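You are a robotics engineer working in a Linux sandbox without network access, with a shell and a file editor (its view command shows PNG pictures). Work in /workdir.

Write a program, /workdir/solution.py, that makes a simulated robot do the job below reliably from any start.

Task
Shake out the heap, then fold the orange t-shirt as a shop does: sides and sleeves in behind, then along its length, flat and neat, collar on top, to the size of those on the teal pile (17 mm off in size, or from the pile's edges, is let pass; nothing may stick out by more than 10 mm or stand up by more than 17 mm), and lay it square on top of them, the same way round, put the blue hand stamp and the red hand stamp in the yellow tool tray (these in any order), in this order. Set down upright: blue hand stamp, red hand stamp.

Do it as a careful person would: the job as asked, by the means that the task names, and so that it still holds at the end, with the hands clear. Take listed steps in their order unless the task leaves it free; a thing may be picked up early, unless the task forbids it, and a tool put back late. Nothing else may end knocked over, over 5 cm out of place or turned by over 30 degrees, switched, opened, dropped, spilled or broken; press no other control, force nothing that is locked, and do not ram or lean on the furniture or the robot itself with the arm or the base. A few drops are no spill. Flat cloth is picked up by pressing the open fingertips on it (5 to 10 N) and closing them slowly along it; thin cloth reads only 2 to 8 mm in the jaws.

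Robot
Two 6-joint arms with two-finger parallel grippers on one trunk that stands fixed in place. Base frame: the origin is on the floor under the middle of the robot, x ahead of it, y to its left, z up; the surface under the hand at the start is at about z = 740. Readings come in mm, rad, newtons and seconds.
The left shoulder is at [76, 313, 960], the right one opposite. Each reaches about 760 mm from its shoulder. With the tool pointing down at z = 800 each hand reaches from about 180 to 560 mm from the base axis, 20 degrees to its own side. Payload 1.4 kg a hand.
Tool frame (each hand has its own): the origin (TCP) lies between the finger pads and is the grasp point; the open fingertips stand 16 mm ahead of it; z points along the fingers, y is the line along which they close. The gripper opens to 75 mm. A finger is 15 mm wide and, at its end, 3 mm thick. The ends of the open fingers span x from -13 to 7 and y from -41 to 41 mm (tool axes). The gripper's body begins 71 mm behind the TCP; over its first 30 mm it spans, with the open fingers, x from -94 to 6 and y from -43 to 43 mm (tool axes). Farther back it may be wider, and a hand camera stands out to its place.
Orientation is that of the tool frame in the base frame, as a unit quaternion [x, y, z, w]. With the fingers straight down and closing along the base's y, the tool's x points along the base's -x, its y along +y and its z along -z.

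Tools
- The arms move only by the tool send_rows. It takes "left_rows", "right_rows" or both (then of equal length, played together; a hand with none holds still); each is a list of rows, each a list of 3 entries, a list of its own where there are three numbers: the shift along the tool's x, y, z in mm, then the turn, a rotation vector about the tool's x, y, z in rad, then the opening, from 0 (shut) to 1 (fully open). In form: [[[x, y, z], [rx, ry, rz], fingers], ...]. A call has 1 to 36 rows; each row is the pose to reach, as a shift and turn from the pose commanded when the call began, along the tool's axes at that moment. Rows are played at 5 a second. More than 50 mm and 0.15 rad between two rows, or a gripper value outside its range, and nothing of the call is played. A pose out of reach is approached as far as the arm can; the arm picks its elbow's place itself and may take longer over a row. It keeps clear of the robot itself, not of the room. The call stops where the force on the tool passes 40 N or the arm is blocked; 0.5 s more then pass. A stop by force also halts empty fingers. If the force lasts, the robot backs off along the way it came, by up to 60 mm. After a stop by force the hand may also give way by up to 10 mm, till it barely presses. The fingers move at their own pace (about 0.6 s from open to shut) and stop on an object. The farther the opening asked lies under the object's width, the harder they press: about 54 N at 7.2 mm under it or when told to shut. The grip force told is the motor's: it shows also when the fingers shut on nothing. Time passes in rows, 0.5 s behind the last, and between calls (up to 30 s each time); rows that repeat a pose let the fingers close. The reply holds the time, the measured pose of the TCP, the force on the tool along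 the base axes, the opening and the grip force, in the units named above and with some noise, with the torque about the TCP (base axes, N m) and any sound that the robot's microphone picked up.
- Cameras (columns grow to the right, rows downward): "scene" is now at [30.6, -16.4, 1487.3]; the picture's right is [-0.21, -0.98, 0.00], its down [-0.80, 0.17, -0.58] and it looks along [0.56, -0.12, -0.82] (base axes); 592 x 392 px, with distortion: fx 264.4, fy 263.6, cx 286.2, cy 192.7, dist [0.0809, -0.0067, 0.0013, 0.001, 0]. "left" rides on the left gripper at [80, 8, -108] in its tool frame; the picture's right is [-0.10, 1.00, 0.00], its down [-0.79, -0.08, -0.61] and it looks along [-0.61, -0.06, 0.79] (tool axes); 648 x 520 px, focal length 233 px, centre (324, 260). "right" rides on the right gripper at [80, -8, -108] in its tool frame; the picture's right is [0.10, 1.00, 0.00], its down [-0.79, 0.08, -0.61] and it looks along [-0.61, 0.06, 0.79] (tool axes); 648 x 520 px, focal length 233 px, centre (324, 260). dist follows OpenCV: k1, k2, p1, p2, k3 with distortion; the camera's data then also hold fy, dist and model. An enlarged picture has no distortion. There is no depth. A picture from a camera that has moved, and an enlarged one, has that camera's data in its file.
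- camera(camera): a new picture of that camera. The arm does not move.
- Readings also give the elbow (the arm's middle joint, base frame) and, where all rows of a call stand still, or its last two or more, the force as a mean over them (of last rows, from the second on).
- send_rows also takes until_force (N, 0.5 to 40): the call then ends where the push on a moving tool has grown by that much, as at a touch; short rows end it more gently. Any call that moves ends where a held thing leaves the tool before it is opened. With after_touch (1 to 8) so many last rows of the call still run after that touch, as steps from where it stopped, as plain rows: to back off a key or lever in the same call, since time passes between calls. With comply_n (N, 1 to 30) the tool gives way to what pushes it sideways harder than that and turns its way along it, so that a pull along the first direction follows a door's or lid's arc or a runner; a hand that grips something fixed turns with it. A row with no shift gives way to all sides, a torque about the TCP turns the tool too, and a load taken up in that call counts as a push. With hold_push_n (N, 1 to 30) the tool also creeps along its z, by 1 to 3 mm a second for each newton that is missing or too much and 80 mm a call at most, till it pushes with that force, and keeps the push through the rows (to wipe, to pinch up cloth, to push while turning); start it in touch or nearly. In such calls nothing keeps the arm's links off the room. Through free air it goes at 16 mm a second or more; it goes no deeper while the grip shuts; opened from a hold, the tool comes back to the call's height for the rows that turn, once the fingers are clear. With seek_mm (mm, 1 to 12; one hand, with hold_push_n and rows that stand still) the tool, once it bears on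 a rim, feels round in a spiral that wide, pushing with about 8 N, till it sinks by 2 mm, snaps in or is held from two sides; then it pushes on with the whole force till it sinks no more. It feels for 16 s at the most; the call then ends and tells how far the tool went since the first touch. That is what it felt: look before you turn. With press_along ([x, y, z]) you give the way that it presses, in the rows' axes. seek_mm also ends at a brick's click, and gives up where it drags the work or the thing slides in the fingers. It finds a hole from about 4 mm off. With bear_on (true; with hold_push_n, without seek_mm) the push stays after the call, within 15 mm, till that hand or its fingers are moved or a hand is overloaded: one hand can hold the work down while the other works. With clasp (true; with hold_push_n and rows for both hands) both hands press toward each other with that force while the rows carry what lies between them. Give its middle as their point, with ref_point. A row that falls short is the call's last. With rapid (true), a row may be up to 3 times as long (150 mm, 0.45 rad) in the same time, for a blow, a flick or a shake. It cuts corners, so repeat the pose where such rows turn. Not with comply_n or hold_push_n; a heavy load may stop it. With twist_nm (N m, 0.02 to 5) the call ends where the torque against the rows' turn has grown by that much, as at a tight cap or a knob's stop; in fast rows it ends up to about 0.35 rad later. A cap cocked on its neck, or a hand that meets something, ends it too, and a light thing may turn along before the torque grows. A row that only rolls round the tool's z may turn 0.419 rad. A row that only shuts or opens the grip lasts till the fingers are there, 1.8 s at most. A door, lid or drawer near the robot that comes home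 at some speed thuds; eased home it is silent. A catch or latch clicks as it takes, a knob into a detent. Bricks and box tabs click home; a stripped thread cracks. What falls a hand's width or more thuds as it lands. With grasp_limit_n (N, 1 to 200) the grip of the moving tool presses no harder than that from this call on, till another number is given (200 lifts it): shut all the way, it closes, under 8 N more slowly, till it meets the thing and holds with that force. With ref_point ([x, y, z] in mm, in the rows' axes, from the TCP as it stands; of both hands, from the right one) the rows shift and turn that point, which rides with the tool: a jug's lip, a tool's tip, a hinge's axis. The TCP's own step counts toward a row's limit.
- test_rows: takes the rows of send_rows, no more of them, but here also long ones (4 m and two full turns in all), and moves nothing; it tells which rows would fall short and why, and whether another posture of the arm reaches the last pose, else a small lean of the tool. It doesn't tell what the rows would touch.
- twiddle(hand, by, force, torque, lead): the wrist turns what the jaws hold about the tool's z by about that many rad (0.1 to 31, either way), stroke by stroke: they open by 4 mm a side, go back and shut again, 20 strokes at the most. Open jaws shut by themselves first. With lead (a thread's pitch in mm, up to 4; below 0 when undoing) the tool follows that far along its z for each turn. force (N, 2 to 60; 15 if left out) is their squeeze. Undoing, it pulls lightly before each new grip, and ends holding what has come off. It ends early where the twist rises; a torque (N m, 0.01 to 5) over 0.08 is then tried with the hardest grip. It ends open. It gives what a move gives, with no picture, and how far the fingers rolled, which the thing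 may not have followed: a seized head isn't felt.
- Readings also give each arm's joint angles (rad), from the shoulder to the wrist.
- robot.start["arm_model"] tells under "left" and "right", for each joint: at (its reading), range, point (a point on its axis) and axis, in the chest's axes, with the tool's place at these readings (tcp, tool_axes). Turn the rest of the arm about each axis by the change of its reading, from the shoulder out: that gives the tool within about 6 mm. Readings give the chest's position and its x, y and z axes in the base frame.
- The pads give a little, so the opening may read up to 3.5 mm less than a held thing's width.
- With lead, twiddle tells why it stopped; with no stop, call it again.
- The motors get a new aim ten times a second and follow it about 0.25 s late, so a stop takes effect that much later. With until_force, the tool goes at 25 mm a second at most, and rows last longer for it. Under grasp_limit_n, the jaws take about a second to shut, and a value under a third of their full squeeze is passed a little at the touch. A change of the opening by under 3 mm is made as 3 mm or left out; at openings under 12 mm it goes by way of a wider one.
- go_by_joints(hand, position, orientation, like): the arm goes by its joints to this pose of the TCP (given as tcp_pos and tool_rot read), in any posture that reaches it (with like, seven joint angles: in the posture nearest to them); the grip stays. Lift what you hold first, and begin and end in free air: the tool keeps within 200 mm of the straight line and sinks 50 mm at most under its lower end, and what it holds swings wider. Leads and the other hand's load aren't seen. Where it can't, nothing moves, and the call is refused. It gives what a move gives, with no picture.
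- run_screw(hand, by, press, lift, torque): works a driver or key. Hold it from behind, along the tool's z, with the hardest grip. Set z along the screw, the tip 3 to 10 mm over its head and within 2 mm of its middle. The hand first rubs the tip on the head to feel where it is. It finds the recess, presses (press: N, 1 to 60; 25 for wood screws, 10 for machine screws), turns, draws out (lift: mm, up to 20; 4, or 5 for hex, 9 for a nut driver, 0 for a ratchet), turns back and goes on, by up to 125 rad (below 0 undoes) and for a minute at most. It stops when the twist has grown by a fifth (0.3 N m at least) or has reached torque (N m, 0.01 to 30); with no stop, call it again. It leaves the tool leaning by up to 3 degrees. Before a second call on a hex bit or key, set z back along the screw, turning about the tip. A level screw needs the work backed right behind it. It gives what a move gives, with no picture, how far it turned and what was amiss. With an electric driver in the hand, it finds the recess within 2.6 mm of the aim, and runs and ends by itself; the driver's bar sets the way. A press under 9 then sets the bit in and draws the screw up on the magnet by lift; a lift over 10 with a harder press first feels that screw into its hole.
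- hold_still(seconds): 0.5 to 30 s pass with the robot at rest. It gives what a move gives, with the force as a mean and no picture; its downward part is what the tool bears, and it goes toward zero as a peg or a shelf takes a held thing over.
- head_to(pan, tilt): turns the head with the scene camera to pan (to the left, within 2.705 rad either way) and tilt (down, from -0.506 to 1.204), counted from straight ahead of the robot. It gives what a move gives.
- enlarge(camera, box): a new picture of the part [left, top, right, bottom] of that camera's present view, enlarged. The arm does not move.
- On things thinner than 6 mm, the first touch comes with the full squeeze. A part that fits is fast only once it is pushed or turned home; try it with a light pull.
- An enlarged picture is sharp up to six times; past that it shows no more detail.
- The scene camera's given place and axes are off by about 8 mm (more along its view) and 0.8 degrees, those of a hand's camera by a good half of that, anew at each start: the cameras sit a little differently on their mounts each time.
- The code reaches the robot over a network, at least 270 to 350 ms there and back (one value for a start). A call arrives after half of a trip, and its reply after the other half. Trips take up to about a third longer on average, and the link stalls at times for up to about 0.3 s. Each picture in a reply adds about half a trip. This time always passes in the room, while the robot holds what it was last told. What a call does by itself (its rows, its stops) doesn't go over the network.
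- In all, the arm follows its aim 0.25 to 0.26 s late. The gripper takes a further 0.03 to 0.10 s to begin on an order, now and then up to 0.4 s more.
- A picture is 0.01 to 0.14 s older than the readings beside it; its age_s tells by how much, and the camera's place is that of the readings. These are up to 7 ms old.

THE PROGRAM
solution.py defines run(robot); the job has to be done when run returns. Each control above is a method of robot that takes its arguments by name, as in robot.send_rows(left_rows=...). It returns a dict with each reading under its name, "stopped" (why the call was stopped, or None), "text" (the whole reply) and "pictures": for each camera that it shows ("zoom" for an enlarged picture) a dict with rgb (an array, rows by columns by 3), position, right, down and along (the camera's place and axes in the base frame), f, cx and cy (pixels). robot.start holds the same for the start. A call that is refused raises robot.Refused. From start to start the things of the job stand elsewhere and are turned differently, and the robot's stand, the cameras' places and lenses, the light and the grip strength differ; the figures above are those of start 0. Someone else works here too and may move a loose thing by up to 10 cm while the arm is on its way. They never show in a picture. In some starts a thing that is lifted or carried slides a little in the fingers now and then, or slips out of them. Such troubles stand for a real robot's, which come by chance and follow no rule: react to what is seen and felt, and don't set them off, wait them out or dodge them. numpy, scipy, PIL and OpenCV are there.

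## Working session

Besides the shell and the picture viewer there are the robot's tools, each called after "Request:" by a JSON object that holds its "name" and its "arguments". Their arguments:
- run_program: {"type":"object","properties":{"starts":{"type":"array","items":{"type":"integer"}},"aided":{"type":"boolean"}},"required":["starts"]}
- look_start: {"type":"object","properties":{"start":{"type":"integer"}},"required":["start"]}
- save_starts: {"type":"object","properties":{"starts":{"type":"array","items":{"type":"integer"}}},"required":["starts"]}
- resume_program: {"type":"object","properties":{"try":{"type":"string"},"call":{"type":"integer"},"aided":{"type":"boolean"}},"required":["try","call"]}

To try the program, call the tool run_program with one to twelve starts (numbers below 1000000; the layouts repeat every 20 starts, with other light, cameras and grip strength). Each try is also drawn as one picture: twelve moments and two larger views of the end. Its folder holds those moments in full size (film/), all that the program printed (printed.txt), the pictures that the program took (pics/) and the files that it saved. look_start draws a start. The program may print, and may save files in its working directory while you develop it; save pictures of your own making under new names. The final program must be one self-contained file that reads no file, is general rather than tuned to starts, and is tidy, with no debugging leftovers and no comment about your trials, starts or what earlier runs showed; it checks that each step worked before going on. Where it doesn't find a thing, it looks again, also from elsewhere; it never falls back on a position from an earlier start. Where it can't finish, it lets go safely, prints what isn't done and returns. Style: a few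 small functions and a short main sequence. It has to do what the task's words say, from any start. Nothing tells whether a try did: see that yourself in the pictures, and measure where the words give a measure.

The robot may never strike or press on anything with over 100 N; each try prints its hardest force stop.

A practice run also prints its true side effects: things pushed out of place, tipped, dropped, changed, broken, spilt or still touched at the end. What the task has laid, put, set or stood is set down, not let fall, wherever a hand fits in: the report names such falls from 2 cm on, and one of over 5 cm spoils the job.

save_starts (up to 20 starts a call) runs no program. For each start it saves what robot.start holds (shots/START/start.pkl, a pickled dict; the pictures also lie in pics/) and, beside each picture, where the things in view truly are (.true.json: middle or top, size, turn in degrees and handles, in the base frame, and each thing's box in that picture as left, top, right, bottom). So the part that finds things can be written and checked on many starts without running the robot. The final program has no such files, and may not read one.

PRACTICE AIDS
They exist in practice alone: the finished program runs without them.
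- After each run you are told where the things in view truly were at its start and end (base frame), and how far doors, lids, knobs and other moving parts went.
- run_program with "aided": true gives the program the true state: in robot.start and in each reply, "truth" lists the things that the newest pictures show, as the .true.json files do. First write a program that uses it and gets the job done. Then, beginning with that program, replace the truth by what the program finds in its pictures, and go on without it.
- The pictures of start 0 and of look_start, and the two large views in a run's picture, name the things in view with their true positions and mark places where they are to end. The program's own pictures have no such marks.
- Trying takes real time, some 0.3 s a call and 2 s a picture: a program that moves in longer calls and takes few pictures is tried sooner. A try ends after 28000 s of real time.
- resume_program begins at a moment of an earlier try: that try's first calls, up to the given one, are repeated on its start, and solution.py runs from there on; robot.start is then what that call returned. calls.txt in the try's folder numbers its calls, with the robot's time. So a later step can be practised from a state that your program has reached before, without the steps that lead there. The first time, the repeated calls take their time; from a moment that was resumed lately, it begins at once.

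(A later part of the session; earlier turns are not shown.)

View /workdir/tmp/s.png

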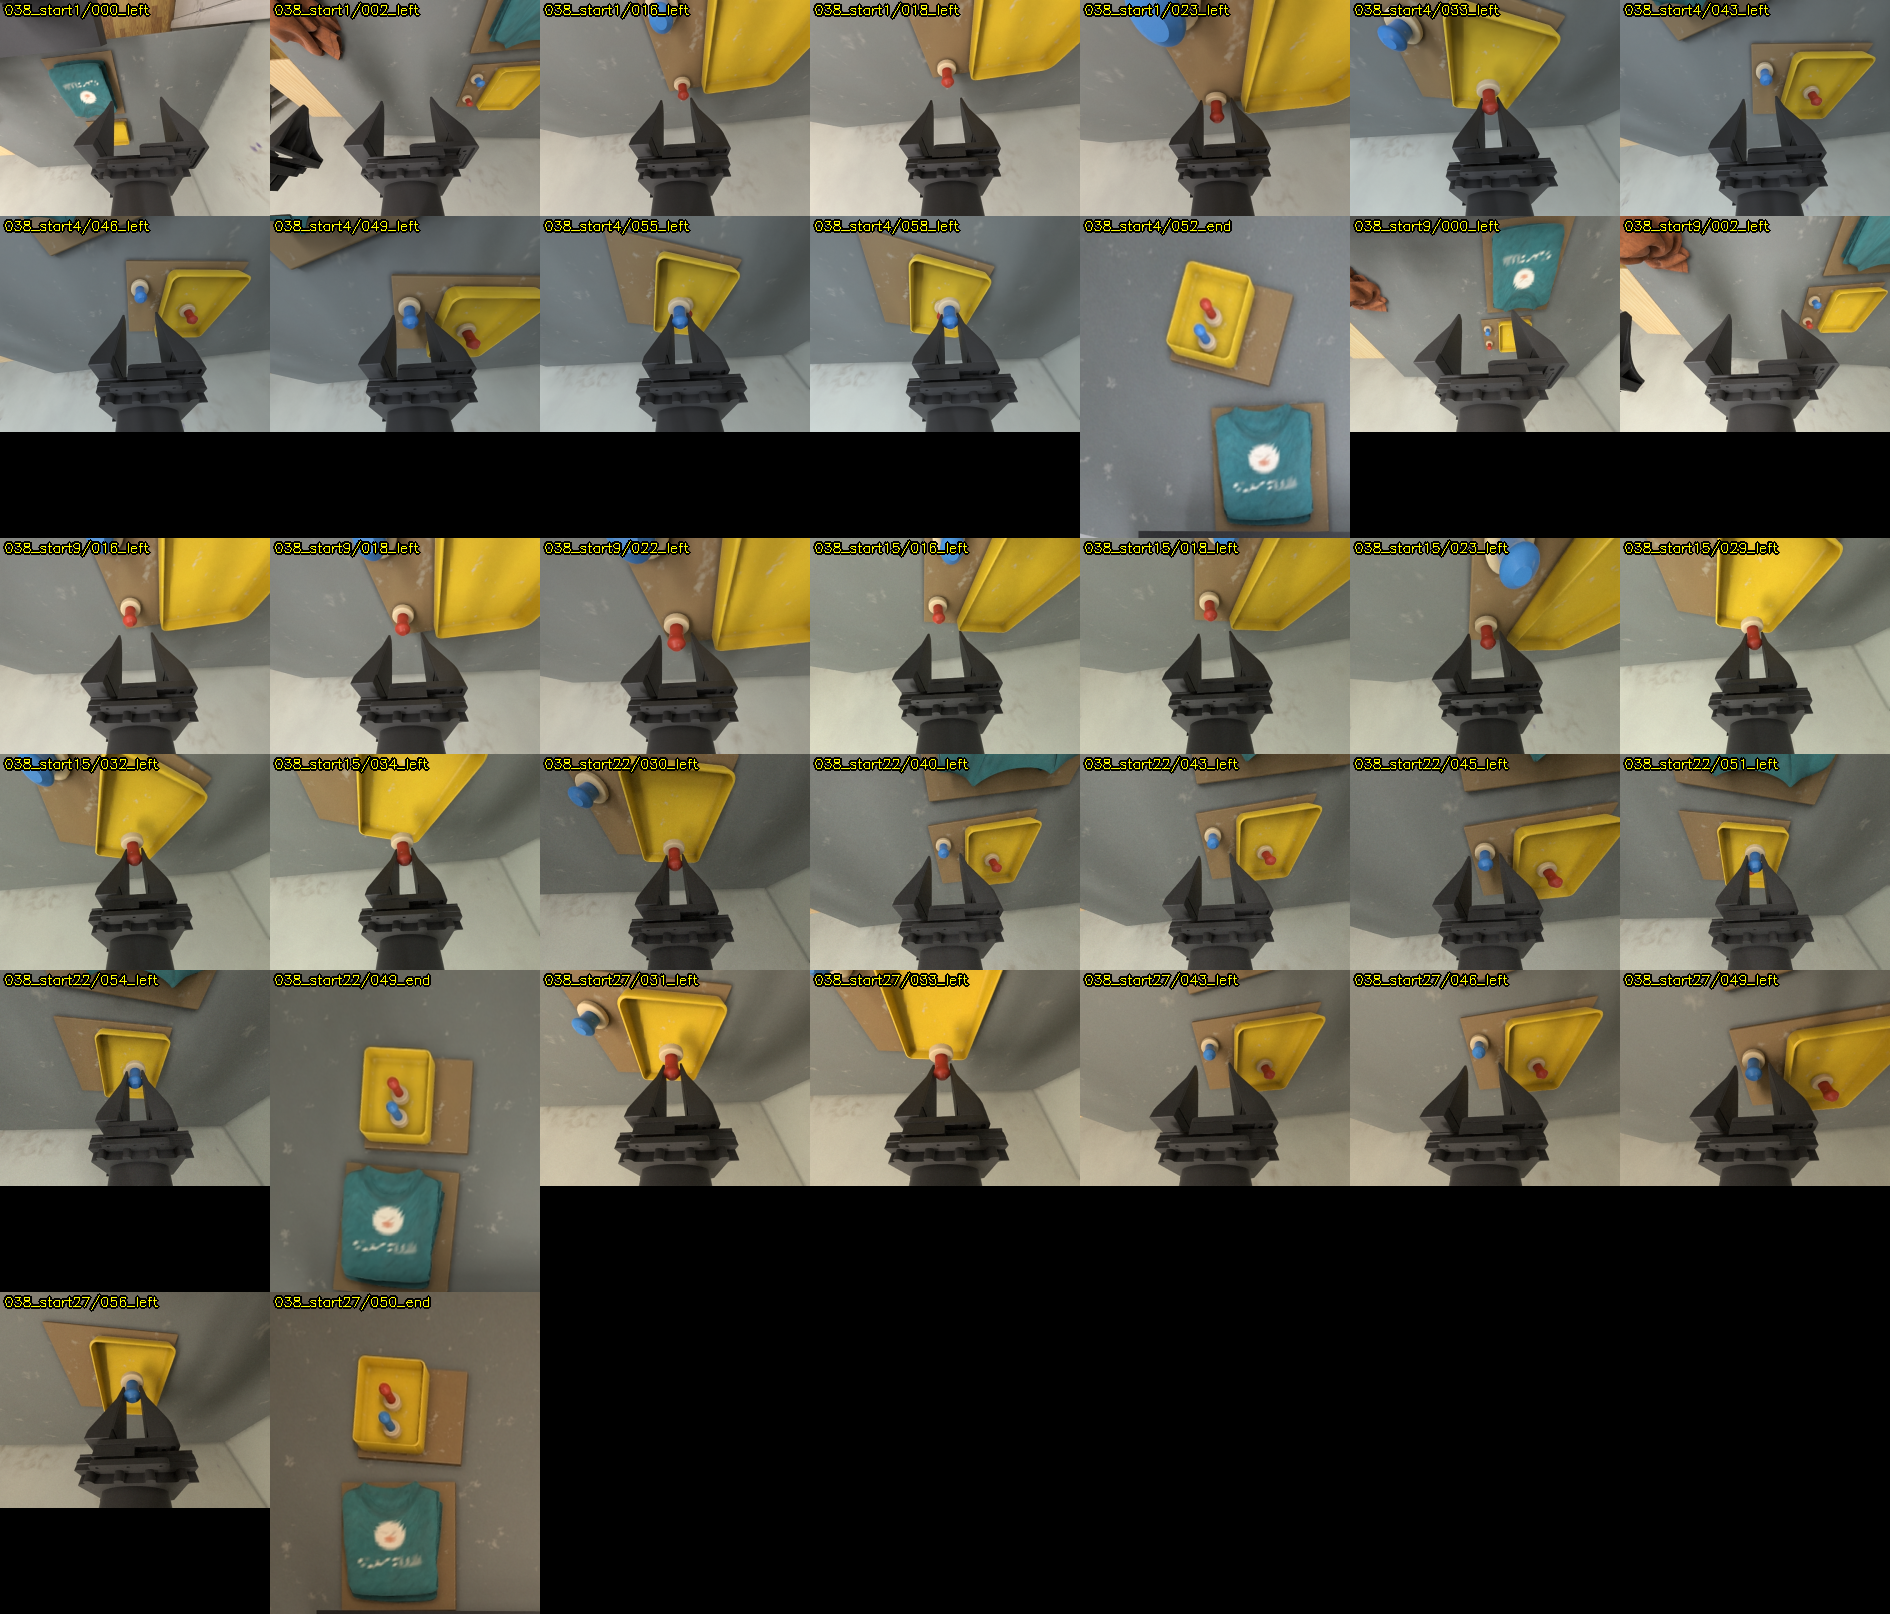

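```bash
cd /workdir && wc -l src/*.py && cat src/a_core.py
```

```text
  263 src/a_core.py
  257 src/b_see.py
  162 src/c_shake.py
  133 src/d_fold.py
   46 src/dev.py
   72 src/e_stamps.py
   17 src/f_main.py
  950 total
"""Shake out the orange t-shirt, fold it, lay it on the teal pile and stand both stamps in the tray.

Lengths are in mm. Places are those of the fingertips, in the base frame as the head camera sees it.
"""
import copy
from collections import namedtuple

import cv2
import numpy as np
from scipy import ndimage, optimize, stats
from scipy.spatial.transform import Rotation as Rot

SIDE = {"left": 1, "right": -1}
SHOULDER = {"left": np.array([60.0, 300, 960]), "right": np.array([60.0, -300, 960])}
TIP = np.array([-2.0, 0, 16])                   # fingertips in the tool frame
OPEN = 75.0
TABLE, CLOTH, PILE_TOP = 740.0, 744.0, 790.0    # heights
HANDLE, KNOB = 779.0, 786.0                     # heights of the middle and the knob of a stamp's handle
PACK = (229, 189)                               # length and width of a folded shirt
PILE_LAYERS, PILE_AREA = (759, 782), 36100      # heights of the pile's two shirts, area that both cover
WORK_AREA = (170, 790, -420, 260)               # x from, x to, y from, y to
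STOCK_AREA = (170, 790, 60, 580)
WHOLE_TABLE = (170, 900, -420, 800)

Goal = namedtuple("Goal", "place turn gap", defaults=(None, None, None))
REST = {"rows": 1}


class Mishap(Exception):
    """A step did not come out as it should."""


def vec(*parts):
    return np.hstack(parts).astype(float)


def unit(v):
    return np.asarray(v, float) / np.linalg.norm(v)


def along(angle):
    return vec(np.cos(angle), np.sin(angle))


def bearing(v):
    return np.arctan2(v[1], v[0])


def leftward(v):
    return vec(-v[1], v[0])


# ---------------------------------------------------------------- what the arms can reach

def leaning(v):
    """Rotation that swings fingers which point down toward v, by |v| rad."""
    return Rot.from_rotvec([v[1], -v[0], 0])


def down(yaw=0.0, lean=(0, 0)):
    return leaning(lean) * Rot.from_euler("z", yaw) * Rot.from_euler("y", np.pi)


def outward(hand, place):
    return unit(place[:2] - SHOULDER[hand][:2])


def posture(hand, place, turn):
    """The room (rad) left to the nearest joint limit, and the places of elbow and wrist joints."""
    x, y, z = turn.as_matrix().T
    wrist = place - 42 * x - 182.4 * z
    out = vec(outward(hand, wrist), 0)
    side = vec(leftward(out), 0)
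    pitch = np.arctan2(z @ out, -z[2])
    knuckle = wrist - 73.7 * (np.sin(pitch) * out - vec(0, 0, np.cos(pitch)))
    root = SHOULDER[hand] + 20 * out
    far, high = (knuckle - root) @ out, (knuckle - root)[2]
    span, upper, fore = np.hypot(far, high), 264.0, 252.2
    bend = np.pi + 0.24 - np.arccos(np.clip((upper**2 + fore**2 - span**2) / (2 * upper * fore), -1, 1))
    lift = np.arctan2(far, high) - np.arccos(np.clip((upper**2 + span**2 - fore**2) / (2 * upper * span), -1, 1))
    level = side - z * (z @ side)
    room = min((514 - span) / 200, 2.0 - abs(bearing(out)), lift + 1.536, 2.06 - lift, 3.054 - bend,
               1.536 - abs(np.pi - pitch - lift - bend), 1.536 - abs(np.arcsin(np.clip(z @ side, -1, 1))),
               2.06 - abs(np.arctan2(level @ x, level @ y)))
    return room, (root + upper * (np.sin(lift) * out + vec(0, 0, np.cos(lift))), knuckle, wrist)


def reachable(hand, place, turn, room=0.04):
    """The turn, leaned away from the shoulder no more than the arm needs to get there."""
    out, best = outward(hand, place), (-9, turn)
    for lean in np.arange(0, 1.9, 0.02):
        leaned = leaning(lean * out) * turn
        left = posture(hand, place, leaned)[0]
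        if left > room:
            return leaned
        best = max(best, (left, leaned), key=lambda option: option[0])
    return best[1]


def hand_clearance(place, turn):
    """Distance of gripper and hand camera from the robot's base plate and the table."""
    parts = np.array([(80, 0, -108, 16), (6, 54, -69, 0), (6, -54, -69, 0), (-94, 43, -71, 0),
                      (-94, -43, -71, 0), (-44, 0, -130, 30), (-44, 0, -166, 30)], float)
    x, _, z = (place + turn.apply(parts[:, :3] - TIP)).T
    return (np.minimum(np.maximum(x - 175, z - 853), z - TABLE) - parts[:, 3]).min()


def arm_clearance(left, right):
    """Distance between the two arms, each given as (place, turn)."""
    def links(hand, place, turn):
        x, _, z = turn.as_matrix().T
        elbow, knuckle, wrist = posture(hand, place, turn)[1]
        palm = place - 42 * x - 95 * z
        ends = np.array([(elbow, knuckle), (knuckle, wrist), (wrist, palm), (palm, place - 25 * z),
                         (place + 82 * x - 124 * z, place + 30 * x - 110 * z)])
        return ends[:, :1] + (ends[:, 1:] - ends[:, :1]) * np.linspace(0, 1, 8)[:, None]
    radius = vec(65, 78, 60, 25, 30)
    apart = links("left", *left)[:, None, :, None] - links("right", *right)[None, :, None, :]
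    return (np.linalg.norm(apart, axis=-1).min((2, 3)) - radius[:, None] - radius).min()


def pinch_options(hand, spot, line, dip):
    """Ways (cost, turn) to stand both fingertips on the table, closing as nearly as may be along the line."""
    place, facing, options = vec(spot, TABLE), bearing(outward(hand, spot)), []
    for skew in np.arange(-1.5, 1.51, 0.1):
        outer = along(bearing(line) + skew)
        yaw = facing + (bearing(outer) - facing) % np.pi - np.pi / 2
        for lean in (0, 0.25, 0.5, 0.7):
            turn = reachable(hand, place, down(yaw, lean * along(yaw) - dip * outer), 0.08)
            jaw = turn.apply([0, 1, 0])
            if (posture(hand, place, turn)[0] > 0.07 and abs(jaw[2] * np.sign(jaw[:2] @ outer) + dip) < 0.07
                    and hand_clearance(place, turn) > 14):
                options.append((abs(skew) + 0.3 * lean, turn))
    if not options:
        raise Mishap("the cloth lies out of reach")
    return sorted(options, key=lambda option: option[0])[:14]


def pinch_poses(spots, dip=0.0):
    """For {hand: (spot, closing line)} the poses {hand: (spot, turn)} that keep the arms apart."""
    options = {hand: pinch_options(hand, *spots[hand], dip) for hand in spots}
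    if len(spots) == 1:
        return {hand: (spots[hand][0], options[hand][0][1]) for hand in spots}
    left, right = (vec(spots[hand][0], CLOTH) for hand in SIDE)
    _, *turns = min(((a + b + 0.05 * max(0, 15 - arm_clearance((left, one), (right, two))), one, two)
                     for a, one in options["left"] for b, two in options["right"]), key=lambda pair: pair[0])
    return {hand: (spots[hand][0], turn) for hand, turn in zip(SIDE, turns)}


# ---------------------------------------------------------------- moving

def blend(a, b, share):
    return Goal(a.place + (b.place - a.place) * share,
                a.turn * Rot.from_rotvec((a.turn.inv() * b.turn).as_rotvec() * share), b.gap)


def row_count(a, b, step, swing):
    return max(int(np.ceil(max(np.linalg.norm(a[hand].place - b[hand].place) / step,
                               (a[hand].turn.inv() * b[hand].turn).magnitude() / swing, 1e-6))) for hand in a)


class Rig:
    """The robot, moved to absolute fingertip goals, and what has been learned about its cameras."""

    def __init__(self, robot):
        self.robot, self.state = robot, robot.start
        self.offset = {hand: np.zeros(3) for hand in SIDE}      # arm readings less head camera's view
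        self.mount = {hand: np.zeros(3) for hand in SIDE}       # error of a hand camera's place
        self.nearer = 0.0                                       # error of the head camera's place along its view
        self.grey = {}                                          # each camera's colour of grey
        self.aim = {hand: Goal(*self.reading(hand), OPEN) for hand in SIDE}
        self.wish = {hand: self.aim[hand].turn for hand in SIDE}

    def call(self, name, **arguments):
        reply = getattr(self.robot, name)(**arguments)
        if "left_tcp_pos" in reply:
            self.state = reply
        return reply

    def reading(self, hand):
        turn = Rot.from_quat(self.state[hand + "_tool_rot"])
        return self.state[hand + "_tcp_pos"] + turn.apply(TIP), turn

    def place(self, hand):
        return self.reading(hand)[0] - self.offset[hand]

    def goal(self, hand):
        return self.aim[hand].place - self.offset[hand]

    def gap(self, hand):
        return self.state[hand + "_finger_gap"]

    def shifted(self, shift, hands=SIDE, **pace):
        return {**{hand: Goal(self.goal(hand) + shift) for hand in hands}, **pace}

    def plan(self, legs, hands, speed):
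        now = {hand: self.aim[hand]._replace(turn=self.wish[hand]) for hand in hands}
        rows = [{hand: self.aim[hand] for hand in hands}]
        for leg in legs:
            end = dict(now)
            for hand in set(leg) & set(hands):
                place, turn, gap = leg[hand]
                end[hand] = Goal(now[hand].place if place is None else place + self.offset[hand],
                                 now[hand].turn if turn is None else turn, now[hand].gap if gap is None else gap)
            count = max(leg.get("rows", 1), row_count(now, end, leg.get("step", 46), 0.145 * speed))
            for i in range(1, count + 1):
                row = {hand: blend(now[hand], end[hand], i / count) for hand in hands}
                row = {hand: goal._replace(turn=reachable(hand, *goal[:2])) for hand, goal in row.items()}
                last, parts = rows[-1], row_count(rows[-1], row, 47 * speed, 0.145 * speed)
                rows += [{hand: blend(last[hand], row[hand], (j + 1) / parts) for hand in hands} for j in range(parts)]
            now = end
        self.wish.update({hand: now[hand].turn for hand in hands})
        return rows[1:]

    def move(self, *legs, **options):
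        """Goes through the legs: {hand: Goal}, with "step" (mm a row) or "rows" (at least) for the pace."""
        hands = [hand for hand in SIDE if any(hand in leg for leg in legs)]
        rows = self.plan(legs, hands, 3 if options.get("rapid") else 1)
        for first in range(0, len(rows), 36):
            batch, arguments = rows[first:first + 36], {}
            for hand in hands:
                start, back = self.aim[hand].place, self.aim[hand].turn.inv()
                arguments[hand + "_rows"] = [
                    [(back.apply(place - turn.apply(TIP) - start) + TIP).tolist(),
                     (back * turn).as_rotvec().tolist(), gap / OPEN] for place, turn, gap in (row[hand] for row in batch)]
            reply = self.call("send_rows", **arguments, **options)
            self.aim.update(batch[-1])
            show(self, hands)  #dbg
            if reply["stopped"] or "out of reach" in reply["text"]:
                for hand in hands:
                    self.aim[hand] = Goal(*self.reading(hand), 0 if self.gap(hand) < 12 else self.gap(hand))
                    self.wish[hand] = self.aim[hand].turn
                raise Mishap(f"a move was cut short ({reply['stopped'] or 'out of reach'})")

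    def settle(self, places, axes=(1, 1, 1)):
        """Takes out the lag by which the soft joints come to rest off {hand: place}."""
        for _ in range(2):
            miss = {hand: (place - self.place(hand)) * axes for hand, place in places.items()}
            leg = {hand: Goal(self.goal(hand) + 0.9 * miss[hand]) for hand in miss if np.linalg.norm(miss[hand]) > 3}
            if not leg:
                return
            self.move(leg, REST)

    def press(self, hand, *legs, force=3):
        """Plays the legs while the hand creeps straight down and keeps a light push."""
        self.move(*legs, hold_push_n=force, press_along=self.aim[hand].turn.inv().apply([0, 0, -1]).tolist())
        place = self.reading(hand)[0]
        give = ((place - SHOULDER[hand])[:2]**2).sum() / 16300      # the aim stays so far under the fingertips
        self.aim[hand] = self.aim[hand]._replace(place=vec(self.aim[hand].place[:2], place[2] - give))

    def touch_down(self, hand, force=3):
        self.press(hand, {hand: Goal(), "rows": 9}, force=force)


def parked(hand):
    place = vec(305, SIDE[hand] * 400, 965) if hand == "right" else vec(250, 520, 965)
    return Goal(place, down(bearing(outward(hand, place)), 0.3 * outward(hand, place)), OPEN)


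def park(rig, hands=SIDE):
    rig.move({hand: parked(hand) for hand in hands})
```

```bash
cd /workdir && cat src/b_see.py
```

```text
# ---------------------------------------------------------------- seeing

COLOURS = {     # tests on log(red / green) and log(green / blue)
    "orange": lambda a, b: (a > 0.25) & (a > b) & (a < 0.9) & (b > 0.03),
    "teal": lambda a, b: (a < -0.25) & (b > -0.22) & (b < 0.15),
    "yellow": lambda a, b: (b > 0.9) & (a > 0) & (a < 0.45),
    "blue": lambda a, b: (a < -0.15) & (b < -0.25),
    "red": lambda a, b: (a > 0.45) & (b < 0.4 * a),
}


def log_colour(rgb):
    light = np.log(cv2.GaussianBlur(rgb.astype(np.float32), (0, 0), 0.8) + 4)
    return light[..., :2] - light[..., 1:], light[..., 1]


def grey_of(rgb):
    tint, light = log_colour(rgb)
    return np.median(tint[(np.abs(tint).max(-1) < 0.25) & (light > np.percentile(light, 30))], 0)


def project(picture, points):
    ray = np.asarray(points, float) - picture["position"]
    depth = np.maximum(ray @ picture["along"], 1e-3)
    x, y = ray @ picture["right"] / depth, ray @ picture["down"] / depth
    if picture.get("dist") is not None:
        (k1, k2, p1, p2, k3), r = picture["dist"], x * x + y * y
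        gain = 1 + k1 * r + k2 * r**2 + k3 * r**3
        x, y = x * gain + 2 * p1 * x * y + p2 * (r + 2 * x * x), y * gain + p1 * (r + 2 * y * y) + 2 * p2 * x * y
    return np.stack([picture["cx"] + picture["f"] * x, picture["cy"] + picture.get("fy", picture["f"]) * y], -1)


def largest(mask):
    count, labels, sizes, _ = cv2.connectedComponentsWithStats(mask.astype(np.uint8))
    return labels == 1 + sizes[1:, cv2.CC_STAT_AREA].argmax() if count > 1 else mask


class Map:
    """A picture as seen from above on the plane at height z; rows run along x and columns along y."""
    CELL = 1.5

    def __init__(self, picture, area, z):
        self.picture, self.origin, self.z = picture, vec(area[0], area[2]), z
        self.xy = np.stack(np.meshgrid(np.arange(*area[:2], self.CELL), np.arange(*area[2:], self.CELL), indexing="ij"), -1)
        self.pixel = project(picture, np.dstack([self.xy, np.full(self.xy.shape[:2], z)])).astype(np.float32)
        self.seen = self.warp(picture.get("free", np.ones(picture["rgb"].shape[:2])))
        self.tint = np.moveaxis(log_colour(picture["rgb"])[0] - picture["grey"], -1, 0)

    def warp(self, mask):
        return cv2.remap(mask.astype(np.float32), self.pixel, None, cv2.INTER_LINEAR) > 0.5

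    def mask(self, colour):
        return self.warp(COLOURS[colour](*self.tint))

    def thing(self, colour):
        """The largest patch of that colour, without its holes."""
        return ndimage.binary_fill_holes(largest(ndimage.binary_opening(self.mask(colour) & self.seen, np.ones((2, 2)))))

    def area(self, mask):
        return mask.sum() * self.CELL**2

    def sample(self, layer, points):
        cells = np.moveaxis((points - self.origin) / self.CELL, -1, 0)
        return ndimage.map_coordinates(layer.astype(np.float32), cells, order=1)

    def moved(self, shift):
        other = copy.copy(self)
        other.origin, other.xy, other.edge, other.middle = (part + shift for part in (self.origin, self.xy, self.edge, self.middle))
        return other

    def outline(self, mask):
        contours = cv2.findContours(mask.astype(np.uint8), cv2.RETR_EXTERNAL, cv2.CHAIN_APPROX_NONE)[0]
        return self.origin + max(contours, key=len)[:, 0, ::-1] * self.CELL


def around(spot, reach):
    return spot[0] - reach, spot[0] + reach, spot[1] - reach, spot[1] + reach


def head_picture(rig, area, heights=(TABLE, PILE_TOP)):
    corners = project(rig.scene, [(x, y, z) for x in area[:2] for y in area[2:] for z in heights])
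    size = vec(rig.scene["rgb"].shape[1::-1]) - 1
    box = vec(np.clip(corners.min(0), 0, size), np.clip(corners.max(0), 0, size)).astype(int).tolist()
    picture = rig.call("enlarge", camera="scene", box=box)["pictures"]["zoom"]
    return {**picture, "grey": rig.grey.get("scene"), "position": picture["position"] + rig.nearer * rig.scene["along"]}


def hand_picture(rig, hand):
    """The hand camera's picture in the head camera's frame, with the part that the gripper leaves free."""
    picture = rig.call("camera", camera=hand)["pictures"][hand]
    turn = rig.reading(hand)[1]
    picture = {**picture, "grey": rig.grey.get(hand), "free": np.ones(picture["rgb"].shape[:2], np.uint8),
               "position": picture["position"] + turn.apply(rig.mount[hand]) - rig.offset[hand]}
    half = rig.gap(hand) / 2
    shapes = [[(x, side * (half + y), z) for x, y, z in ((8, -2, 19), (8, 7, 19), (-14, -2, 19), (12, -3, -72),
                                                         (12, 45, -72), (-40, -3, -72), (-40, 45, -72))] for side in (1, -1)]
    for shape in shapes:
        pixels = project(picture, rig.place(hand) + turn.apply(np.array(shape) - TIP))
        cv2.fillConvexPoly(picture["free"], cv2.convexHull(pixels.astype(np.int32)), 0)
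    picture["free"][int(picture["cy"] + 0.3 * picture["f"]):] = 0
    return picture


def fingertip_pixel(picture, expected):
    """The point of the dark finger that reaches up into the picture near the expected pixel."""
    left, top = np.round(expected).astype(int) - 28
    patch = cv2.GaussianBlur(picture["rgb"].max(-1).astype(np.float32), (0, 0), 0.8)[top:top + 74, left:left + 57]
    rows, columns = np.nonzero(largest(patch < np.mean(np.percentile(patch, [8, 75]))))
    return vec(left + columns[rows <= rows.min() + 2].mean(), top + rows.min())


def calibrate_hand(rig, hand):
    """Sets the hand camera's place right by the two fingertips; False where they do not show clearly."""
    picture, turn = hand_picture(rig, hand), rig.reading(hand)[1]
    rig.grey[hand] = grey_of(picture["rgb"][:int(picture["cy"])])
    tips = rig.place(hand) + turn.apply([vec(4, side * (rig.gap(hand) / 2 + 2.5), 16) - TIP for side in (1, -1)])
    seen = [fingertip_pixel(picture, pixel) for pixel in project(picture, tips)]
    fit = optimize.least_squares(lambda shift: (project(picture, tips - shift) - seen).ravel(), np.zeros(3))
    note("tips", hand, fit.x, fit.fun)  #dbg
    if np.abs(fit.fun).max() > 1.6 or np.linalg.norm(fit.x) > 22:
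        return False
    rig.mount[hand] += turn.inv().apply(fit.x)
    return True


def aim_head(rig, pan):
    rig.call("head_to", pan=pan, tilt=1.05)
    rig.scene = rig.call("camera", camera="scene")["pictures"]["scene"]


def calibrate(rig):
    """Sets the hand cameras right over bare table, and the head camera's distance by the pile's known size."""
    hands = list(SIDE)
    for x, y in ((440, 0), (480, -50), (380, 30)):
        if hands:
            rig.move({hand: Goal(vec(x, y + (30 if hand == "left" else -200), 950), down(), OPEN) for hand in hands}, REST)
            hands = [hand for hand in hands if not calibrate_hand(rig, hand)]
    park(rig)
    aim_head(rig, 0.0)
    rig.grey["scene"] = grey_of(head_picture(rig, WORK_AREA)["rgb"])
    pile = look(rig, "teal", PILE_LAYERS, STOCK_AREA)
    scale = np.sqrt(pile.area(pile.shape) / PILE_AREA)
    rig.nearer = np.clip((1 - 1 / scale) * (PILE_TOP - rig.scene["position"][2]) / rig.scene["along"][2], -60, 60)
    note("scale", f"{scale:.3f}", rig.nearer)  #dbg


def look(rig, colour="orange", heights=(CLOTH,), area=WORK_AREA, least=8000):
    """Map with the largest thing of a colour, cut to what it covers at all the heights; else it looks about."""
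    for pan in (None, 0.4, -0.4, 0.0):
        if pan is not None:
            area = WHOLE_TABLE
            aim_head(rig, pan)
        picture = head_picture(rig, area)
        views = [Map(picture, area, z) for z in heights]
        view = views[-1]
        view.shape = np.logical_and.reduce([layer.thing(colour) for layer in views])
        if view.area(view.shape) > least:
            view.edge, view.middle = view.outline(view.shape), view.xy[view.shape].mean(0)
            return view
    raise Mishap(f"nothing {colour} is to be seen")


def shift_seen(rig, hand, view, spot, colour="orange", spread=28, reach=36):
    """How far from the head camera's view the hand camera sees the thing round the spot, and the share that differs."""
    close = Map(hand_picture(rig, hand), around(spot, 2 * spread + reach), view.z)
    border = int(reach / Map.CELL)
    cells = close.xy[border:-border, border:-border]
    weight = np.exp(-((cells - spot)**2).sum(-1) / (2 * spread**2)).astype(np.float32)
    known = close.seen.astype(np.float32)
    agree = cv2.matchTemplate((2 * close.mask(colour).astype(np.float32) - 1) * known,
                              (2 * view.sample(view.shape, cells) - 1) * weight, cv2.TM_CCORR)
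    total = cv2.matchTemplate(known, weight, cv2.TM_CCORR)
    differ = np.where(total > 0.3 * weight.sum(), 0.5 - 0.5 * agree / np.maximum(total, 1), 1)
    shifts = (np.moveaxis(np.indices(differ.shape), 0, -1) - border) * Map.CELL
    best = np.unravel_index((differ + 0.03 * (shifts**2).sum(-1) / reach**2).argmin(), differ.shape)
    note("register", hand, shifts[best], "differ", f"{differ[best]:.3f}", "offset", rig.offset[hand], "hand off spot", rig.place(hand)[:2] - spot - shifts[best])  #dbg
    draw(close, "reg" + hand[0], [spot + shifts[best], rig.place(hand)], [view.edge + shifts[best]], 2)  #dbg
    return shifts[best], differ[best]


def shows_print(rig, low, high):
    """Whether the white print shows on cloth that lies or hangs between two corners of a box."""
    picture = head_picture(rig, (low[0], high[0], low[1], high[1]), (low[2], high[2]))
    tint, light = log_colour(picture["rgb"])
    cloth = largest(COLOURS["orange"](*np.moveaxis(tint - picture["grey"], -1, 0)))
    if not cloth.any():
        return False
    body = np.zeros(cloth.shape, np.uint8)
    cv2.fillConvexPoly(body, cv2.convexHull(cv2.findNonZero(cloth.astype(np.uint8))), 1)
    white = (body > 0) & (light > np.median(light[cloth]) + 0.45) & (np.abs(tint - picture["grey"]).max(-1) < 0.2)
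    share = largest(white & ndimage.binary_fill_holes(cloth | white) & ~ndimage.binary_propagation(
        white & ~ndimage.binary_erosion(body, iterations=2), mask=white)).sum() / cloth.sum()
    note("print share", f"{share:.4f}", f"{white.sum() / cloth.sum():.4f}")  #dbg
    return share > 0.006


class Frame:
    """Shirt coordinates: u runs from the collar's peaks toward the hem, v to the left of that."""

    def __init__(self, origin, angle):
        self.origin, self.angle = origin, angle
        self.axes = np.array([along(angle), leftward(along(angle))])

    def at(self, u, v, *z):
        return vec(self.origin + vec(u, v) @ self.axes, *z)

    def local(self, points):
        return (points - self.origin) @ self.axes.T

    def span(self, edge, axis, stations):
        """Least and greatest u (axis 0) or v (axis 1) of an outline, at each station of the other coordinate."""
        points = self.local(edge)
        cuts = [points[np.abs(points[:, 1 - axis] - station) < 3, axis] for station in stations]
        if any(len(cut) == 0 for cut in cuts):
            raise Mishap("the shirt does not lie as expected")
        return np.array([(cut.min(), cut.max()) for cut in cuts])

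    def fitted(self, edge, stations):
        """This frame moved onto the outline: midway between its sides at the stations, and to its collar."""
        frame = self
        for _ in range(2):
            slope, middle = stats.theilslopes(frame.span(edge, 1, stations).mean(1), stations, method="joint")[:2]
            frame = Frame(frame.at(0, middle), frame.angle + np.arctan(slope))
            peaks = [frame.span(edge, 0, side * np.arange(30, 71, 5))[:, 0].min() for side in (1, -1)]
            frame = Frame(frame.at(np.mean(peaks), 0), frame.angle)
        return frame


def farthest(edge, near, direction, within):
    points = edge[np.linalg.norm(edge - near, axis=1) < within]
    if len(points) == 0:
        raise Mishap("the cloth is not where it was left")
    return points[points @ direction > (points @ direction).max() - 1.5].mean(0)


def find_hem(view):
    """The corners of a straight edge as long as the hem, with square corners, and its outward normal; or None."""
    best = (0.0, None, None)
    deep, wide = np.meshgrid(np.arange(-72, 25, 6.0), np.arange(-180, 181, 6.0), indexing="ij")
    inside, outside = (deep < -10) & (np.abs(wide) < 142), (deep > 10) | (np.abs(wide) > 172)
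    corner = 1 + 3 * (np.abs(wide) > 110)
    for first in view.edge[::6]:
        for second in view.edge[::6][np.abs(np.linalg.norm(view.edge[::6] - first, axis=1) - 305) < 25]:
            across = unit(first - second)
            out = -leftward(across)
            cloth = view.sample(view.shape, (first + second) / 2 + deep[..., None] * out + wide[..., None] * across)
            score = min(np.average(cloth[inside], weights=corner[inside]), 1 - np.average(cloth[outside], weights=corner[outside]))
            best = max(best, (score + 0.01 * out[0], first, second), key=lambda found: found[0])
    score, first, second = best
    note("hem score", f"{score:.3f}", first, second)  #dbg
    if score < 0.95:
        return None
    across = unit(first - second)
    out = -leftward(across)
    return farthest(view.edge, first, unit(out + across), 35), farthest(view.edge, second, unit(out - across), 35), out
```

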